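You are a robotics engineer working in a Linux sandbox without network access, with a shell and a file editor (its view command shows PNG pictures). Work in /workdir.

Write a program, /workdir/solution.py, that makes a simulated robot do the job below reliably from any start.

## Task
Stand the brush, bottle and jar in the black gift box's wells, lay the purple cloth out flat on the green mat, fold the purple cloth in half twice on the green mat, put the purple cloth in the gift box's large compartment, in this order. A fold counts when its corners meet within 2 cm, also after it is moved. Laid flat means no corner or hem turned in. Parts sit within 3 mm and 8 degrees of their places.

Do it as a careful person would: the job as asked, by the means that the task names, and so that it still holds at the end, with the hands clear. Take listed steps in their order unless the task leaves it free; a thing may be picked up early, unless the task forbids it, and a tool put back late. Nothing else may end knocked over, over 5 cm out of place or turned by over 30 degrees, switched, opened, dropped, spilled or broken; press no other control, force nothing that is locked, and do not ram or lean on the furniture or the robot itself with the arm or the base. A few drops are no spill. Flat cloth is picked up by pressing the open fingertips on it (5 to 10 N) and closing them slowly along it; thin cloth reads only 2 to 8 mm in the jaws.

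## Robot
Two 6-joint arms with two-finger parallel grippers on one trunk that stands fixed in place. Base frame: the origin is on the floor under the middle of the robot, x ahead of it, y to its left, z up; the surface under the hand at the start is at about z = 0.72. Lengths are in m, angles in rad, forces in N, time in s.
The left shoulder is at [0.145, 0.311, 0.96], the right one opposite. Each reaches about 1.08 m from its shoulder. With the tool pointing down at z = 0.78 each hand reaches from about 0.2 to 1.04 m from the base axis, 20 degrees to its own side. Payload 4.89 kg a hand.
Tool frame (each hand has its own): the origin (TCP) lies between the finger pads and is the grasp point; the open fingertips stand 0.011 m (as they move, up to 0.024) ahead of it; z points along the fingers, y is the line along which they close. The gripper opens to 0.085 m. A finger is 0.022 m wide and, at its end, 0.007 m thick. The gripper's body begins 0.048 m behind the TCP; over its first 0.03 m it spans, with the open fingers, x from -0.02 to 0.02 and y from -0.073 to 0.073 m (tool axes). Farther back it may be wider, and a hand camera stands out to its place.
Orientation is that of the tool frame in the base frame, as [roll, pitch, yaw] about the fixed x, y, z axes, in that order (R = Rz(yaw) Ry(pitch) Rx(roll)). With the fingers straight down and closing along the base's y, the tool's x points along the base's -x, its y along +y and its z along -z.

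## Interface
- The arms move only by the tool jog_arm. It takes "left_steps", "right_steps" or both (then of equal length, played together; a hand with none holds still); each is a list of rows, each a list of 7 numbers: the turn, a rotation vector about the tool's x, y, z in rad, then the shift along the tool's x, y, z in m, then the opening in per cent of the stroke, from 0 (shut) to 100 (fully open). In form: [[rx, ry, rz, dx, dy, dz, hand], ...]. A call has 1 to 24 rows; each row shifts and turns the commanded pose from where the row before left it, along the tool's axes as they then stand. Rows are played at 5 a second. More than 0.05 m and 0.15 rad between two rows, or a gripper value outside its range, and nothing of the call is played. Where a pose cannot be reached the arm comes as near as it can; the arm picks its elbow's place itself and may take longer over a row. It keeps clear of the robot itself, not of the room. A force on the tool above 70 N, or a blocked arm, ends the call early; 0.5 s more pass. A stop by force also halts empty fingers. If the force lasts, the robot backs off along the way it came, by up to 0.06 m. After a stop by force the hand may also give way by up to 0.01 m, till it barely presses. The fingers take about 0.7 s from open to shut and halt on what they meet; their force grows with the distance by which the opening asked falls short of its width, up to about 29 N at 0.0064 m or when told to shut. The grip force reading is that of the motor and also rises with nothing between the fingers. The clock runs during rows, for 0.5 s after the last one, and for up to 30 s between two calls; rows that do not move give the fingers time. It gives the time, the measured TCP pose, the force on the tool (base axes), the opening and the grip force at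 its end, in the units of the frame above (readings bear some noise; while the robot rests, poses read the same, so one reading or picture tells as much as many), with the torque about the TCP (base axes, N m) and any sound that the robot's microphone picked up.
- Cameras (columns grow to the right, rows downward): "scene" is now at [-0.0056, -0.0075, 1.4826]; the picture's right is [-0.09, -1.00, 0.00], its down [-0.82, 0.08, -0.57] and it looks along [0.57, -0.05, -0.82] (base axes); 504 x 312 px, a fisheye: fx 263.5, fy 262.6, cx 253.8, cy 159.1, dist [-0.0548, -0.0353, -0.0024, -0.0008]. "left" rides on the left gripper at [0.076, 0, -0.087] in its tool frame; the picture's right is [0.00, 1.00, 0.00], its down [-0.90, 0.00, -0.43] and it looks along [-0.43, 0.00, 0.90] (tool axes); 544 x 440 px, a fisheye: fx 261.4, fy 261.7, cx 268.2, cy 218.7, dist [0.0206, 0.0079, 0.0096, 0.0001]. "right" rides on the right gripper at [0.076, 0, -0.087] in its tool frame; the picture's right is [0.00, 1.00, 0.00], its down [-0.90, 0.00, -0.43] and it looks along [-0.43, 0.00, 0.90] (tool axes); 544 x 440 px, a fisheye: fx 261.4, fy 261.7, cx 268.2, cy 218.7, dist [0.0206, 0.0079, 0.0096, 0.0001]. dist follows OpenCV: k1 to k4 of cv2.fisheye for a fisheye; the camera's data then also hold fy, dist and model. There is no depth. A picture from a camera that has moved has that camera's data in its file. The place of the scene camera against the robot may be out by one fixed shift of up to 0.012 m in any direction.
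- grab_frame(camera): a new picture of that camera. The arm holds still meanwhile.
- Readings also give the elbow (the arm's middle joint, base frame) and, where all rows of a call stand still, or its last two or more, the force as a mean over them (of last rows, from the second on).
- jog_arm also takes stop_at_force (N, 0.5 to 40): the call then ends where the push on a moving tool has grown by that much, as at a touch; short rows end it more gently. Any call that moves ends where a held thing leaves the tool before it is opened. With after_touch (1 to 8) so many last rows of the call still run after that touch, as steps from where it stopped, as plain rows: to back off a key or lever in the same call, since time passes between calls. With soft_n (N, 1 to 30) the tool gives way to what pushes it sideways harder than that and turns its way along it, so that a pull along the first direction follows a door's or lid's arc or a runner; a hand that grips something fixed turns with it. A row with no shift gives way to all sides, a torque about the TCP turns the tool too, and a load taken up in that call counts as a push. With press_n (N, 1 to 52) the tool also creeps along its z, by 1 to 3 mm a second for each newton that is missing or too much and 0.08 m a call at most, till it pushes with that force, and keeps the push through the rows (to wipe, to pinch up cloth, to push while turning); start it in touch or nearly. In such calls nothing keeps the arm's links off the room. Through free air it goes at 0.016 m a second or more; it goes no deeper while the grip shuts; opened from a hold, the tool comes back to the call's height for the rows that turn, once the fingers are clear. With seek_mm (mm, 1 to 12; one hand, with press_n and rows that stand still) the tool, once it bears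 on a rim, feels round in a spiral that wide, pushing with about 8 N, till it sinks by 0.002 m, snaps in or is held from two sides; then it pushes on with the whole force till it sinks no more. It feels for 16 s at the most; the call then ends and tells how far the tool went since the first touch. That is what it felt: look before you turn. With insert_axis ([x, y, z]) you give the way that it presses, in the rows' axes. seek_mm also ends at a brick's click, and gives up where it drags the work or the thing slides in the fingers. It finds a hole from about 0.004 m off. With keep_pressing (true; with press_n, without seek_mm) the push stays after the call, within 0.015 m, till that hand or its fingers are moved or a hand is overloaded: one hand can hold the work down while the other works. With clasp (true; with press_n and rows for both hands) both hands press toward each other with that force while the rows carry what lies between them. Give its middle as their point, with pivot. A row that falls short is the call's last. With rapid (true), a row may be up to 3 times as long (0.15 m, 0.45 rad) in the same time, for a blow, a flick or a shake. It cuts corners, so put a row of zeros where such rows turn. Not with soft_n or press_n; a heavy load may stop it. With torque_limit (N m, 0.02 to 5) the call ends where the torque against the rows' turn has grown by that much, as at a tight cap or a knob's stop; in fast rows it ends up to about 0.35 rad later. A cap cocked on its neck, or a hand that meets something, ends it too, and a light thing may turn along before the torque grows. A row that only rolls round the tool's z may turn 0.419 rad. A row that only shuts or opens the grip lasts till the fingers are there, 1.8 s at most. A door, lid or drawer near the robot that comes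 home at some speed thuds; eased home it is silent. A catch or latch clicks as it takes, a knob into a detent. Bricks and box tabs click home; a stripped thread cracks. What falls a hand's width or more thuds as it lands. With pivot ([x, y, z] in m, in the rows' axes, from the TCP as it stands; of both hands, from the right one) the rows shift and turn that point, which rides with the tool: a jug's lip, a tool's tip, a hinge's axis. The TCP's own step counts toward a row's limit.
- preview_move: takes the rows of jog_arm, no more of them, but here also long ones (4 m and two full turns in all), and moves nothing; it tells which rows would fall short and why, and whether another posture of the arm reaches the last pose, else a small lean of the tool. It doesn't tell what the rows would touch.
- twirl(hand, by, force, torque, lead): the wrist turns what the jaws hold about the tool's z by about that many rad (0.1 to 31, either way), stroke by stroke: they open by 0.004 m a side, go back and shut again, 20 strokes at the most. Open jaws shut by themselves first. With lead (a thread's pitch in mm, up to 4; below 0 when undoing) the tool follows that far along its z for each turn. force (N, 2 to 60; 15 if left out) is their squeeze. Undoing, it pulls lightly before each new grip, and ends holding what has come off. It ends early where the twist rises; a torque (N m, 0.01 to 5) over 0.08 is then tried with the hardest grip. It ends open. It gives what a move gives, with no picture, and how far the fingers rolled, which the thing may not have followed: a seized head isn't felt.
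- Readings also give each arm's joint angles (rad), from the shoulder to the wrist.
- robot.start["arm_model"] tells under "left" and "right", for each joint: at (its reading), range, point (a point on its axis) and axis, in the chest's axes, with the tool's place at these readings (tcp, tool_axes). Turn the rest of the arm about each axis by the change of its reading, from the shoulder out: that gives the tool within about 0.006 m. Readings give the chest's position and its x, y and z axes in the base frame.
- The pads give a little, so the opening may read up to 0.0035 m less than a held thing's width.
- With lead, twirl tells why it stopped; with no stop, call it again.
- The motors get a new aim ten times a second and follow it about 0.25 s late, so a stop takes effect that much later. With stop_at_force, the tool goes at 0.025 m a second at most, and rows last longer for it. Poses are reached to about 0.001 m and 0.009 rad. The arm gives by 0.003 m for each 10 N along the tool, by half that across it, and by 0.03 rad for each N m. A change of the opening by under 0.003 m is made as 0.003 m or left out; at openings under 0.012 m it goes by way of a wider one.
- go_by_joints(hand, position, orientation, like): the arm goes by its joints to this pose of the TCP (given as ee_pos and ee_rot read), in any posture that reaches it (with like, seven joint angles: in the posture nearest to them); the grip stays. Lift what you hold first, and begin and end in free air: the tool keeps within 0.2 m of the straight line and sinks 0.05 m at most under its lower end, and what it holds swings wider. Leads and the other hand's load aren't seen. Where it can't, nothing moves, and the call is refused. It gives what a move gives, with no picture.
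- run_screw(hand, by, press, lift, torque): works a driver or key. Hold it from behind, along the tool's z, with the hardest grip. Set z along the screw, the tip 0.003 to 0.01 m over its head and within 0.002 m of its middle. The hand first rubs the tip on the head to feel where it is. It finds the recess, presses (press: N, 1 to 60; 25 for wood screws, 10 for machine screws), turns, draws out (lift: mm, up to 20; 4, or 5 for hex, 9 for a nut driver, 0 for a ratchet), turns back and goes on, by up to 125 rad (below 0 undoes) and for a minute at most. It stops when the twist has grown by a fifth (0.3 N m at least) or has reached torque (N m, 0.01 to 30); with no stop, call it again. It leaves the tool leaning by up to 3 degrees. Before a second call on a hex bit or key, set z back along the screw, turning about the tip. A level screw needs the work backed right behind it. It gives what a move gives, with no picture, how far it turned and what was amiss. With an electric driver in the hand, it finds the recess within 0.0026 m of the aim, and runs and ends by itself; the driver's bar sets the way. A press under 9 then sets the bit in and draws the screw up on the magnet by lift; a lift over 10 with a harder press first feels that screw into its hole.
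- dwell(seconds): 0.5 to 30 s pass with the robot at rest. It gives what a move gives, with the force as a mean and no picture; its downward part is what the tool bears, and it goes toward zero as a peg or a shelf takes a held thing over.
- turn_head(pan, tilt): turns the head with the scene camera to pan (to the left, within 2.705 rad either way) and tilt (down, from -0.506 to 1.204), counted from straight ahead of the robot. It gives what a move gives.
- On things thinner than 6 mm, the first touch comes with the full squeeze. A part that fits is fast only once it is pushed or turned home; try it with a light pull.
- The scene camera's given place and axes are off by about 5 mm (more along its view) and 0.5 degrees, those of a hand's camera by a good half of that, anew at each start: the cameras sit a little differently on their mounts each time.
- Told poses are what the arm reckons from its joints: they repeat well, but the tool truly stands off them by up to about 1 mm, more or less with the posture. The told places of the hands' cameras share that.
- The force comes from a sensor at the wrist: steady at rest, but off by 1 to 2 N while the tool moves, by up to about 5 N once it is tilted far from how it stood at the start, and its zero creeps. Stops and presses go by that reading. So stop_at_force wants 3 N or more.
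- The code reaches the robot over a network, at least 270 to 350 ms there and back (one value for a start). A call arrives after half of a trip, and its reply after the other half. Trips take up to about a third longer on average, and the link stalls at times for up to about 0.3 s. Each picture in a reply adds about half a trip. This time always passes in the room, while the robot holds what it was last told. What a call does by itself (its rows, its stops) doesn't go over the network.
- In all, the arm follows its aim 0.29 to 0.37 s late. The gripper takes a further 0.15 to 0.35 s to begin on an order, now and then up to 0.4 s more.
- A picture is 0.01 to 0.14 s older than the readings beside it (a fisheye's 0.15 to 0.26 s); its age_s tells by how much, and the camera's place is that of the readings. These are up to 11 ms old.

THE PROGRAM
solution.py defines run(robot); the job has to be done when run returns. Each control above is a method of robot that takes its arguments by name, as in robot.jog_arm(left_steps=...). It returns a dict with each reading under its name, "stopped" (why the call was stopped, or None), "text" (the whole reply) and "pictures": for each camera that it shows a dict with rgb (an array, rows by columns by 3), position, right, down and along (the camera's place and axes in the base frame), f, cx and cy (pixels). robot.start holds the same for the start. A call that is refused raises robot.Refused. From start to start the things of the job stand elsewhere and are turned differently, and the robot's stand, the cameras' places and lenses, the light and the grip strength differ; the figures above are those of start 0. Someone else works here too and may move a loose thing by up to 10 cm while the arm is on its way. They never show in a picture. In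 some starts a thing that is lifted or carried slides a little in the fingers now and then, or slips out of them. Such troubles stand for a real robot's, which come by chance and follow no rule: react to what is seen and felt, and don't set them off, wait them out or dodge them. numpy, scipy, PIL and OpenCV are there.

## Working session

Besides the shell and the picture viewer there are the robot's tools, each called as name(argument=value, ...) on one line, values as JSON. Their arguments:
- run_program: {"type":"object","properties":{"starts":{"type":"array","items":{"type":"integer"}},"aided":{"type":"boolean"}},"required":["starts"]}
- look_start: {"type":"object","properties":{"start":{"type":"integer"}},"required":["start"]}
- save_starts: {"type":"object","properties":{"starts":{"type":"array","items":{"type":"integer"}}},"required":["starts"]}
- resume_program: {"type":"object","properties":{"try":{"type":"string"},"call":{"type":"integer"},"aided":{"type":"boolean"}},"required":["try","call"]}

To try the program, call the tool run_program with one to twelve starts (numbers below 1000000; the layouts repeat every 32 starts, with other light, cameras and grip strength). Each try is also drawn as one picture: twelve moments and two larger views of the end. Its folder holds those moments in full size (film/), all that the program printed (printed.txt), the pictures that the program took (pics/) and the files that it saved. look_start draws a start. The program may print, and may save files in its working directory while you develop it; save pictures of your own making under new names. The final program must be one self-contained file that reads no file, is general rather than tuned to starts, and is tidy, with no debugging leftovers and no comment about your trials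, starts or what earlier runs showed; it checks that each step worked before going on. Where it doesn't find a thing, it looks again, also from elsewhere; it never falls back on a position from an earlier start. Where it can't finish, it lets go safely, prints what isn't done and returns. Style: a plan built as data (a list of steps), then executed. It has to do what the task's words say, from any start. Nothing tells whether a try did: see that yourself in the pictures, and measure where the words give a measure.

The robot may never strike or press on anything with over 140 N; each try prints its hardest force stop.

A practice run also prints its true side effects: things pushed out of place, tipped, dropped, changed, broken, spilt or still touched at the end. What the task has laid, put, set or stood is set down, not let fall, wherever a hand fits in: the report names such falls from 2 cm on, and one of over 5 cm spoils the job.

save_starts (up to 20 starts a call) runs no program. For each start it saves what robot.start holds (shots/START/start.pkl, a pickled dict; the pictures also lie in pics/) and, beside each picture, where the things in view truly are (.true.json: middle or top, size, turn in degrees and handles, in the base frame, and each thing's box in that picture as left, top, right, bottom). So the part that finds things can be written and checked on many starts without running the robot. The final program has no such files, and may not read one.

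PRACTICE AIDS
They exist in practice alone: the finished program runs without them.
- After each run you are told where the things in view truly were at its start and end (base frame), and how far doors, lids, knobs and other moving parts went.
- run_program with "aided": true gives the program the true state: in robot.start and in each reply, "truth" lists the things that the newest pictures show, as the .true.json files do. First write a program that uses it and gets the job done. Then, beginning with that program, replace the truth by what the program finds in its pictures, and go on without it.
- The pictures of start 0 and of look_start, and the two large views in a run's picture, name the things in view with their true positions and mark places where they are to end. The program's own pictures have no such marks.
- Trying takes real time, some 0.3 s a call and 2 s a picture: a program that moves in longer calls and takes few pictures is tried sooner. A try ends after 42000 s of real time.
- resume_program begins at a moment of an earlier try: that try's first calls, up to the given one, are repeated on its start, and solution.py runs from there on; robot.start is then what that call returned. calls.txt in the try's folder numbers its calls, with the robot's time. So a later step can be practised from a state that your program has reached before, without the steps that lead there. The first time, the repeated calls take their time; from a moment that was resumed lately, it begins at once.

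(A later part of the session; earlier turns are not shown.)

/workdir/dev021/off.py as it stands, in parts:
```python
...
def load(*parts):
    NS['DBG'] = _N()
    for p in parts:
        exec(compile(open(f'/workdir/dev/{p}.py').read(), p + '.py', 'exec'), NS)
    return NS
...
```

```bash
cd /workdir && echo == 64; sed -n '/STEP stand the bottle/,/STEP lay/p' runs/021_start64/log.txt | grep "TRUE seat\|TROUBLE\|stopped" | cut -c1-170; python - <<'EOF'
import pickle,glob,numpy as np
for s,names in ((64,('cleaner bottle','black gift box')),(69,('black gift box',))):
    last=None
    for f in sorted(glob.glob(f'/workdir/runs/021_start{s}/d/v*.pkl')):
        d=pickle.load(open(f,'rb')); T=d['truth']; now=[(T[n]['centre'],T[n].get('yaw'),T[n]['tilt']) for n in names if n in T]
        key=np.round(np.array([x[0] for x in now])/0.004).tolist()
        if key!=last: print(s,f[-7:-4],round(d['readings']['t']),now)
        last=key
EOF
echo == 69; grep -n "stopped\|TROUBLE\|SHORT\|down \[" runs/021_start69/log.txt | cut -c1-190
```

```text
== 64
 274.6   TRUE seat bottle [ 73.  -60.3   8. ] tilt 0 box [0.728, 0.127, 0.743] 91.0
 392.6   TRUE seat jar [120. -60.   8.] tilt 0 box [0.727, 0.127, 0.743] 90.0
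64 001 6 [([0.88, 0.171, 0.766], -15.0, 0), ([0.73, 0.13, 0.743], 90.0, 0)]
64 039 252 [([0.787, 0.201, 0.821], -6.0, 0), ([0.728, 0.127, 0.743], 91.0, 0)]
64 040 266 [([0.787, 0.201, 0.774], -6.0, 0), ([0.728, 0.127, 0.743], 91.0, 0)]
69 001 6 [([0.716, 0.2, 0.743], -4.0, 0)]
69 051 329 [([0.721, 0.205, 0.743], -6.0, 0)]
69 074 596 [([0.747, 0.203, 0.743], 4.0, 0)]
69 133 1036 [([0.746, 0.202, 0.743], 4.0, 0)]
== 69
17: 145.6 down [ 0.2231  0.2    14.7763] [-0.4, 1.0, 1.9]
18: 145.6 TROUBLE the fingers met something on the way to the brush
25: 201.0 down [ 0.3325 -0.0551  0.0102] [0.6, 1.5, 0.8]
30: 223.8 stopped stopped in row 3 (left hand): it sank and bears again, or is held from two sides; the commanded pose is now the measured one
37:stopped in row 3 (left hand): it sank and bears again, or is held from two sides; the commanded pose is now the measured one
45: 287.6 down [0.0167 0.3298 0.1381] [-0.7, -0.6, -0.3]
66: 387.1 down [-0.2739 -0.4976  0.0507] [0.0, 0.2, 0.4]
85: 496.6 SHORT {'left': (array([ 0.648, -0.049,  0.754, -1.198,  0.003,  0.003]), array([ 0.647, -0.051,  0.748, -1.2  ,  0.   ,  0.   ])), 'right': (array([ 0.647, -0.278,  0.749, -0.463, 
93: 496.6 TROUBLE the purple cloth slipped from the fingers
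94: 501.7 SHORT {'left': (array([ 0.647, -0.05 ,  0.798, -1.199,  0.003,  0.003]), array([ 0.648, -0.049,  0.804, -1.198,  0.003,  0.003])), 'right': (array([ 0.646, -0.278,  0.799, -0.47 , 
146: 751.9 TROUBLE the fingers did not catch the line of the fold
184: 934.8 SHORT {'left': (array([ 0.726,  0.275,  0.818, -1.123,  0.008,  0.004]), array([ 0.726,  0.272,  0.827, -1.131,  0.016,  0.003]))} t: 934.8
208:1033.4 TROUBLE there was no room to grip the brush
212:1086.1 SHORT {'left': (array([0.671, 0.379, 0.876, 0.235, 0.031, 0.065]), array([0.678, 0.39 , 0.87 , 0.17 , 0.   , 0.   ]))} t: 1086.1
219:1089.8 stopped stopped in row 12 (left hand): the force on the tool passed its limit at 87 N (the readings are from after the stop); the commande
221:1094.9 SHORT {'left': (array([ 0.507,  0.438,  1.181, -0.036, -0.022, -0.04 ]), array([0.5 , 0.42, 1.18, 0.  , 0.  , 0.  ]))} t: 1094.9
229:1131.0 TROUBLE the gift box could not be measured
233:1180.3 SHORT {'left': (array([0.669, 0.379, 0.876, 0.23 , 0.033, 0.067]), array([0.678, 0.39 , 0.87 , 0.17 , 0.   , 0.   ]))} t: 1180.3
240:1184.0 stopped stopped in row 12 (left hand): the force on the tool passed its limit at 86 N (the readings are from after the stop); the commande
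242:1188.9 SHORT {'left': (array([ 0.509,  0.437,  1.182, -0.016, -0.043, -0.057]), array([0.5 , 0.42, 1.18, 0.  , 0.  , 0.  ]))} t: 1188.9
250:1225.1 TROUBLE the gift box could not be measured
254:1275.4 SHORT {'left': (array([0.67 , 0.379, 0.876, 0.239, 0.034, 0.068]), array([0.678, 0.39 , 0.87 , 0.17 , 0.   , 0.   ]))} t: 1275.4
261:1279.1 stopped stopped in row 12 (left hand): the force on the tool passed its limit at 85 N (the readings are from after the stop); the commande
263:1284.2 SHORT {'left': (array([ 0.51 ,  0.44 ,  1.181, -0.048, -0.03 , -0.04 ]), array([0.5 , 0.42, 1.18, 0.  , 0.  , 0.  ]))} t: 1284.2
271:1333.2 TROUBLE the gift box could not be measured
```

```bash
cd /workdir; ls; ls dev t; wc -l dev/*.py
```

```text
__pycache__
dev
dev018
dev019
dev020
dev021
pics
runs
shots
solution.py
start0
t
v
dev:
aid.py
arms.py
base.py
cloth.py
core.py
dbg.py
e1.py
e10.py
e11.py
e12.py
e13.py
e14.py
e15.py
e16.py
e2.py
e3.py
e4.py
e5.py
e6.py
e7.py
e8.py
e9.py
fold.py
grid.py
mk.sh
mont.py
off.py
old13_cloth.py
old13_fold.py
old13_pinch.py
old16
old_cloth.py
old_core.py
old_pinch.py
old_sheet.py
parts.py
pinch.py
plan.py
room.py
sheet.py
sol_013.py
things.py

t:
a1.py
apex.py
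bl.py
blunt.py
box3.py
c1.py
c2.py
c3.py
c4.py
c5.py
col.py
corn.py
creep.py
crop.py
cu.py
dc.py
err.pkl
flat.py
hem.py
hm.py
inl.py
j.py
l19.py
lay.py
lay2.py
m2.py
mock.py
outl.pkl
p1.py
plans.py
prof.py
pv.py
reach.py
seat.py
seat2.py
shear.py
short.py
sides.py
sub.py
top.py
trans.py
v1.py
v2.py
v3.py
v4.py
v5.py
w1.py
w2.py
w3.py
wb.py
wells.py
z.py
zoom.py
    12 dev/aid.py
   239 dev/arms.py
   141 dev/base.py
   263 dev/cloth.py
   201 dev/core.py
   101 dev/dbg.py
    30 dev/e1.py
    34 dev/e10.py
    43 dev/e11.py
    47 dev/e12.py
    16 dev/e13.py
    47 dev/e14.py
    61 dev/e15.py
    24 dev/e16.py
    23 dev/e2.py
    51 dev/e3.py
   123 dev/e4.py
   118 dev/e5.py
   275 dev/e6.py
    37 dev/e7.py
    16 dev/e8.py
    23 dev/e9.py
   211 dev/fold.py
    19 dev/grid.py
    16 dev/mont.py
    33 dev/off.py
   207 dev/old13_cloth.py
    99 dev/old13_fold.py
   180 dev/old13_pinch.py
   308 dev/old_cloth.py
   257 dev/old_core.py
   154 dev/old_pinch.py
    78 dev/old_sheet.py
   270 dev/parts.py
   264 dev/pinch.py
    57 dev/plan.py
   219 dev/room.py
   125 dev/sheet.py
  1743 dev/sol_013.py
   258 dev/things.py
  6423 total
```

```bash
cd /workdir; cat dev/core.py dev/arms.py
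```

```text
import contextlib
import copy
import functools
import itertools
from collections import namedtuple

import cv2
import numpy as np
from scipy import ndimage, optimize
from scipy.spatial.transform import Rotation

HANDS = ("left", "right")
OTHER = {"left": "right", "right": "left"}
TABLE = 0.72
UP = np.array([0.0, 0.0, 1.0])


class Trouble(Exception):
    """A step did not work out and has to be taken up again."""


# ---------------------------------------------------------------- geometry

def unit(v):
    v = np.asarray(v, float)
    return v / (np.linalg.norm(v) + 1e-12)


def length(v):
    return float(np.linalg.norm(v))


def wrap(angle, period=2 * np.pi):
    return (angle + period / 2) % period - period / 2


def heading(angle):
    return np.array([np.cos(angle), np.sin(angle)])


def bearing(v):
    return float(np.arctan2(v[1], v[0]))


def leftward(v):
    return np.array([-v[1], v[0]])


def turned(vector):
    return Rotation.from_rotvec(vector).as_matrix()


def at_height(xy, z):
    xy = np.asarray(xy, float)
    return np.concatenate([xy, np.full(xy.shape[:-1] + (1,), z)], -1)


class Frame:
    """A place with three axes."""

    def __init__(self, place, axes):
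        self.place, self.axes = np.asarray(place, float), np.asarray(axes, float)

    def __call__(self, points):
        return np.asarray(points, float) @ self.axes.T + self.place

    def __mul__(self, other):
        return Frame(self(other.place), self.axes @ other.axes)

    def inverse(self):
        return Frame(-self.place @ self.axes, self.axes.T)

    def nudged(self, change):
        """Shifted by the first three numbers and turned by the last three, in the base's axes."""
        return Frame(self.place + change[:3], turned(change[3:]) @ self.axes)

    def tilt(self):
        return float(np.arccos(np.clip(self.axes[2, 2], -1, 1)))


def pose(xy, z, yaw=0.0, lean=(0.0, 0.0)):
    """A hand's pose: its place, the way its camera faces, and the way its fingers lean off plumb."""
    return np.array([xy[0], xy[1], z, yaw, lean[0], lean[1]], float)


def shifted(q, xy=(0.0, 0.0), z=0.0, yaw=0.0):
    return q + pose(xy, z, yaw)


def frame_of(q):
    return Frame(q[:3], turned([q[5], -q[4], 0.0]) @ turned(UP * q[3]) @ np.diag([-1.0, 1.0, -1.0]))


def pose_of(frame):
    along = frame.axes[:, 2]
    lean = unit(along[:2]) * np.arccos(np.clip(-along[2], -1, 1))
    plumb = turned([-lean[1], lean[0], 0.0]) @ frame.axes
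    return pose(frame.place, frame.place[2], bearing(-plumb[:2, 0]), lean)


def refine(misfit, start, steps, rounds, scale=np.inf):
    """Gauss-Newton on misfit(x), which counts less and less beyond `scale`."""
    x = np.array(start, float)
    for _ in range(rounds):
        now = misfit(x)
        slopes = np.stack([misfit(x + step) - now for step in np.diag(steps)], 1)
        weights = 1 / np.sqrt(1 + (now / scale) ** 2)
        change = np.linalg.lstsq(slopes * weights[:, None], -now * weights, rcond=1e-4)[0]
        x += change / max(1.0, np.abs(change).max() / 12) * steps
        if np.abs(change).max() < 0.1:
            break
    return x


# ---------------------------------------------------------------- cameras

class View:
    """One fisheye picture with its camera's place."""

    WIDEST = 1.35            # the angle off its axis up to which the lens is described
    tinge = (0.0, 0.0)  # dbg

    def __init__(self, picture, opening, tinge):
        self.rgb = np.ascontiguousarray(picture["rgb"])
        self.place = np.array(picture["position"], float)
        self.axes = np.array([picture["right"], picture["down"], picture["along"]], float).T
        self.focal = np.array([picture["f"], picture.get("fy", picture["f"])], float)
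        self.middle = np.array([picture["cx"], picture["cy"]], float)
        self.dist = np.array(picture.get("dist", np.zeros(4)), float)
        self.opening, self.tinge = opening, tinge

    def remounted(self, error):
        """The same view from a camera that sits off by `error` (shift and turn in its own axes)."""
        view = copy.copy(self)
        view.place, view.axes = self.place + self.axes @ error[:3], self.axes @ turned(error[3:])
        return view

    def _bend(self, t):
        k, s = self.dist, t * t
        return t * (1 + s * (k[0] + s * (k[1] + s * (k[2] + s * k[3]))))

    def project(self, points):
        q = (np.asarray(points, float) - self.place) @ self.axes
        r = np.hypot(q[..., 0], q[..., 1]) + 1e-12
        t = np.minimum(np.arctan2(r, q[..., 2]), self.WIDEST)
        return q[..., :2] * (self._bend(t) / r)[..., None] * self.focal + self.middle

    def cast(self, points, z):
        """Where the points appear on the level z."""
        rays = np.asarray(points, float) - self.place
        return (self.place + rays * ((z - self.place[2]) / np.minimum(rays[..., 2:], -1e-3)))[..., :2]

    def sample(self, image, points):
        px = self.project(points).astype(np.float32)
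        return cv2.remap(image, px[..., 0], px[..., 1], cv2.INTER_LINEAR)

    def tints(self):
        """The logarithms of red over green, of blue over green, and of the brightness."""
        red, green, blue = np.log(cv2.GaussianBlur(self.rgb.astype(np.float32), (0, 0), 0.7) + 6).transpose(2, 0, 1)
        return red - green - self.tinge[0], blue - green - self.tinge[1], (red + green + blue) / 3

    def shows(self, points):
        """Which of the points lie in the picture, and not behind the camera's own gripper."""
        rows, columns = self.rgb.shape[:2]
        px = self.project(points)
        across, down = np.moveaxis((px - self.middle) / self.focal, -1, 0)
        seen = (px > 1).all(-1) & (px < (columns - 2, rows - 2)).all(-1) & (np.hypot(across, down) < 1.03)
        if self.opening is not None:
            across, gap = np.abs(across), self.opening / 0.27
            seen &= (down < 0.05 + 0.7 * self.opening) | (across < gap - 0.02) & (down < 0.52) \
                | (across > gap + 0.14 + 1.2 * np.maximum(down - 0.1, 0)) & (down < 0.3)
        return seen


class Chart:
    """A square grid on a level; its columns run along x, its rows along y."""

    def __init__(self, centre, half, cell, z=TABLE):
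        self.cell, self.z = cell, z
        self.size = int(round(2 * half / cell))
        self.origin = np.asarray(centre[:2], float) - half
        self.points = at_height(self.place(np.stack(np.meshgrid(*[np.arange(self.size)] * 2), -1)), z)

    def place(self, cells):
        return self.origin + np.asarray(cells, float) * self.cell

    def cells(self, xy):
        return (np.asarray(xy, float) - self.origin) / self.cell

    def patches(self, mask):
        """The outlines of the mask's patches with their areas, largest first."""
        outlines = cv2.findContours(mask.astype(np.uint8), cv2.RETR_EXTERNAL, cv2.CHAIN_APPROX_NONE)[0]
        found = [(self.place(outline[:, 0]), cv2.contourArea(outline) * self.cell ** 2) for outline in outlines]
        return sorted(found, key=lambda patch: -patch[1])


def rectangle_round(points):
    """The corners of the least rectangle round the points, anticlockwise."""
    corners = cv2.boxPoints(cv2.minAreaRect((points * 1000).astype(np.float32))).astype(float) / 1000
    return corners if leftward(corners[1] - corners[0]) @ (corners[2] - corners[1]) > 0 else corners[::-1]


# ---------------------------------------------------------------- the arms

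STROKE = 0.085


def fingertip(opening):
    """How far the fingertips stand ahead of the TCP."""
    return 0.024 - 0.013 * (max(opening - 0.01, 0) / 0.075) ** 2


def gripper_blocks(opening):
    """The gripper with its camera as blocks (low and high corner) in the tool's frame, for y >= 0."""
    tip, gap = fingertip(opening), opening / 2
    return np.array([[(-0.011, gap, tip - 0.038), (0.011, gap + 0.0075, tip)],
                     [(-0.014, gap, tip - 0.045), (0.014, gap + 0.016, tip - 0.026)],
                     [(-0.02, gap, -0.048), (0.02, gap + 0.031, tip - 0.045)],
                     [(-0.02, 0, -0.078), (0.02, max(gap + 0.031, 0.06), -0.048)],
                     [(-0.042, 0, -0.3), (0.042, 0.046, -0.078)],
                     [(0.04, 0, -0.13), (0.1, 0.025, -0.078)]])


def clearance(q, opening, points):
    """How far a gripper at q keeps from the points, and (but for its fingertips) from the table."""
    blocks, tool = gripper_blocks(opening), frame_of(q)
    middles, halves = blocks.mean(1), (blocks[:, 1] - blocks[:, 0]) / 2
    upward = tool.axes[2] * (1, np.sign(-tool.axes[2, 1]), 1)
    above = (q[2] + middles @ upward - halves @ np.abs(upward))[1:].min() - TABLE
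    local = tool.inverse()(points)
    local[:, 1] = np.abs(local[:, 1])
    outside = np.abs(local[:, None] - middles) - halves
    apart = np.linalg.norm(np.maximum(outside, 0), axis=2) + np.minimum(outside.max(2), 0)
    return min(above - 0.01, apart.min(initial=1.0))


class Slip(Trouble):
    """What a hand held has left it."""


class Stuck(Trouble):
    """An arm cannot go where it was to."""


class Arms:
    """Both arms, moved through poses in the base frame."""

    UPPER_ARM, FOREARM = 0.425, 0.3922
    REACH = 0.800            # shoulder to first wrist joint, a little short of a straight elbow
    FOLDED = 0.195           # the same with the elbow bent as far as it goes
    WRIST_SIDE, WRIST_OUT, WRIST_BACK = 0.1333, 0.0997, 0.242
    ROLL = 2.9

    def __init__(self, robot):
        self.robot = robot
        self.readings = dict(robot.start)
        self.grip = {hand: STROKE for hand in HANDS}
        self.mount = {camera: np.zeros(6) for camera in HANDS + ("scene",)}
        self.tinge = dict.fromkeys(self.mount, (0.0, 0.0))
        chest = np.array(robot.start["chest position"])
        self.shoulder = {hand: chest + robot.start["arm_model"][hand]["point"][0] for hand in HANDS}

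    def call(self, control, **arguments):
        try:
            reply = getattr(self.robot, control)(**arguments)
        except self.robot.Refused as refusal:
            raise Trouble(f"{control} was refused: {refusal}") from None
        self.readings.update(reply)
        DBG.note(reply)  # dbg
        return reply

    def look(self, camera):
        picture = self.call("grab_frame", camera=camera)["pictures"][camera]
        view = View(picture, self.opening(camera) if camera in HANDS else None, self.tinge[camera]).remounted(self.mount[camera])
        DBG.saw(self, camera, view)  # dbg
        return view

    def place(self, hand):
        return np.array(self.readings[hand + "_ee_pos"], float)

    def frame(self, hand):
        return Frame(self.place(hand), Rotation.from_euler("xyz", self.readings[hand + "_ee_rot"]).as_matrix())

    def opening(self, hand):
        return self.readings[hand + "_opening"]

    def squeeze(self, hand):
        return self.readings[hand + "_grasp_force"]

    def pose(self, hand):
        q = pose_of(self.frame(hand))
        roll = self.readings[hand + "_joint angles"][6] * (1 if hand == "left" else -1)
        about = self.posture(hand, q)[0] + roll
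        q[3] = about + wrap(q[3] - about)
        return q

    def posture(self, hand, q):
        """The way the arm points with the hand at q, and how far out and up its forearm ends."""
        along = frame_of(q).axes[:, 2]
        wrist = q[:3] - self.WRIST_BACK * along - self.shoulder[hand]
        side = self.WRIST_SIDE * (1 if hand == "left" else -1)
        azimuth = bearing(wrist) + np.arcsin(np.clip(side / length(wrist[:2]), -1, 1))
        joint = wrist - self.WRIST_OUT * unit(np.cross(along, at_height(leftward(heading(azimuth)), 0)))
        return azimuth, np.array([joint[:2] @ heading(azimuth), joint[2]])

    def stretch(self, hand, q):
        """By how much q is too far for the arm."""
        return length(self.posture(hand, q)[1]) - self.REACH

    def cramp(self, hand, q):
        """By how much q is too near for the arm."""
        return self.FOLDED - length(self.posture(hand, q)[1])

    def links(self, hand, q):
        """Points along the arm, from the shoulder to the wrist, with the hand at q."""
        azimuth, end = self.posture(hand, q)
        span = length(end)
        rise = np.arccos(np.clip((self.UPPER_ARM ** 2 + span ** 2 - self.FOREARM ** 2) / (2 * self.UPPER_ARM * span), -1, 1))
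        in_plane = np.linspace(self.UPPER_ARM * heading(bearing(end) + rise), end, 6)
        points = self.shoulder[hand] + in_plane @ np.array([at_height(heading(azimuth), 0), UP])
        aside = at_height(leftward(heading(azimuth)), 0) * self.WRIST_SIDE * (-1 if hand == "left" else 1)
        upper_arm = np.linspace(self.shoulder[hand], points[0], 4) + aside
        return np.vstack([upper_arm, points, points[-1] + aside / 2, points[-1] + aside, frame_of(q)(-UP * self.WRIST_BACK)])

    def clear_of(self, hand, q, opening, points):
        """How far the gripper and the arm keep from the points, with the hand at q."""
        free = clearance(q, opening, points)
        if length(q[4:]) > 0.4:
            free = min(free, np.linalg.norm(self.links(hand, q)[7:, None] - points, axis=2).min() - 0.075)
        return free

    def apart(self, poses):
        """How much room is left between the two arms with the hands at these poses."""
        gripper = np.array([(0, 0, 0), (0, 0.04, -0.06), (0, -0.04, -0.06), (0.08, 0, -0.1), (0, 0, -0.16)])
        radii = np.append(np.full(13, 0.065), [0.03, 0.04, 0.04, 0.04, 0.055])
        first, second = (np.vstack([self.links(hand, q), frame_of(q)(gripper)]) for hand, q in poses.items())
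        return (np.linalg.norm(first[:, None] - second, axis=2) - radii[:, None] - radii).min()

    def azimuth(self, hand, xy):
        return self.posture(hand, pose(xy, TABLE))[0]

    def unwound(self, hand, q, period=2 * np.pi):
        """Of the poses that do the same as q, the one that turns the wrist least."""
        ahead = self.posture(hand, q)[0]
        return shifted(q, yaw=ahead + wrap(q[3] - ahead, period) - q[3])

    def twist(self, hand, q):
        return abs(q[3] - self.posture(hand, q)[0])

    def leaned(self, hand, q, way=None, most=1.2):
        """q, leaning further (outward, or along `way`) just enough to be reached; None if that fails."""
        way = unit(q[:2] - self.shoulder[hand][:2]) if way is None else way

        def excess(lean):
            return self.stretch(hand, q + pose((0, 0), 0, 0, way * lean))
        if excess(0.0) <= 0:
            return q
        if excess(most) > 0:
            return None
        return q + pose((0, 0), 0, 0, way * optimize.brentq(excess, 0.0, most, xtol=1e-3))

    def drawn_in(self, hand, q):
        """q, drawn toward the shoulder as far as the arm needs to reach it."""
        inward = unit(self.shoulder[hand][:2] - q[:2])
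        return next((near for near in (shifted(q, inward * by) for by in np.arange(0, 0.3, 0.01)) if self.stretch(hand, near) <= 0), q)

    def within_reach(self, hand, q):
        """The nearest pose to q that the arm reaches: leaning outward, and drawn in if that is too little."""
        inward = unit(self.shoulder[hand][:2] - q[:2])
        q = q + pose((0, 0), 0, 0, inward * np.clip(self.cramp(hand, q) / self.WRIST_BACK, 0, 0.5))
        most = max(np.interp(q[2] - TABLE, (0.1, 0.18), (0.9, 1.2)) - length(q[4:]), 0.01)
        for step in range(150):
            reached = self.leaned(hand, shifted(q, inward * 0.004 * step), most=most)
            if reached is not None:
                ahead = self.posture(hand, reached)[0]
                return shifted(reached, yaw=np.clip(q[3], ahead - self.ROLL, ahead + self.ROLL) - q[3])
        return q

    def play(self, paths, **options):
        """Play one (pose, opening) a row for each hand named; returns why it stopped, or None."""
        rows = {hand: [] for hand in paths}
        for hand, path in paths.items():
            before = self.frame(hand)
            for q, opening in path:
                step = before.inverse() * frame_of(q)
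                rows[hand].append([*Rotation.from_matrix(step.axes).as_rotvec(), *step.place, 100 * opening / STROKE])
                before = frame_of(q)
        count = len(next(iter(rows.values())))
        for first in range(0, count, 24):
            reply = self.call("jog_arm", **{hand + "_steps": rows[hand][first:first + 24] for hand in rows}, **options)
            for hand in rows:
                self.grip[hand] = paths[hand][min(first + 24, count) - 1][1]
            if reply.get("stopped"):
                "as much as was asked" in reply["stopped"] or DBG.log("stopped", reply["stopped"][:130])  # dbg
                return reply["stopped"]
        return None

    def paths(self, routes, step=0.045):
        """Each hand's poses, row by row and in step with the other, from where it is through its route."""
        def steps(first, last):
            jumps = last - first
            count = max(np.linalg.norm(jumps[:, :3], axis=1).max() / step, np.linalg.norm(jumps[:, 3:], axis=1).max() / 0.13)
            return np.linspace(first, last, max(int(np.ceil(count - 0.01)), 1) + 1)[1:]

        rows = [np.array([self.pose(hand) for hand in routes])]
        for leg in range(max(len(route) for route in routes.values())):
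            for row in steps(rows[-1], np.array([route[min(leg, len(route) - 1)] for route in routes.values()])):
                rows += list(steps(rows[-1], np.array([self.within_reach(hand, q) for hand, q in zip(routes, row)])))
        return dict(zip(routes, map(list, np.swapaxes(rows, 0, 1))))

    def least_gap(self, routes):
        """How near these routes bring the arms to each other, where that is nearer than they are."""
        still, paths = {hand: self.pose(hand) for hand in HANDS}, self.paths(routes)
        gaps = np.array([self.apart({**still, **dict(zip(paths, row))}) for row in zip(*paths.values())])
        return gaps[gaps < gaps[0] - 0.01].min(initial=np.inf)

    def move(self, routes, grips=None, step=0.045, rest=0, **options):
        """Take each hand named through its list of poses; returns why it stopped, or None."""
        grips, paths = {**self.grip, **(grips or {})}, self.paths(routes, step)
        if self.least_gap(routes) < -0.025:
            raise Stuck("the arms would get in each other's way")
        paths = {hand: path[1:] + [path[-1]] * rest for hand, path in paths.items()}
        stopped = self.play({hand: [(q, grips[hand]) for q in path] for hand, path in paths.items()}, **options)
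        if stopped and "left the tool" in stopped:
            raise Slip("it slipped from the fingers")
        shortfall = max(length(self.place(hand) - paths[hand][-1][:3]) for hand in paths)
        if shortfall > 0.006 and not stopped: DBG.log("SHORT", {h: (np.round(self.pose(h), 3), np.round(paths[h][-1], 3)) for h in paths}, self.readings["text"][:200])  # dbg
        if shortfall > 0.02 and "stop_at_force" not in options:
            raise Stuck("an arm was held up on its way")
        return stopped

    def go(self, hand, *route, grip=None, **options):
        return self.move({hand: route}, None if grip is None else {hand: grip}, **options)

    def set_grips(self, grips, rows=2):
        return self.play({hand: [(self.pose(hand), grip)] * rows for hand, grip in grips.items()})

    def raised(self, hand, z):
        """The hand's pose, lifted to z if it is lower."""
        return shifted(self.pose(hand), z=max(0.0, z - self.place(hand)[2]))
```

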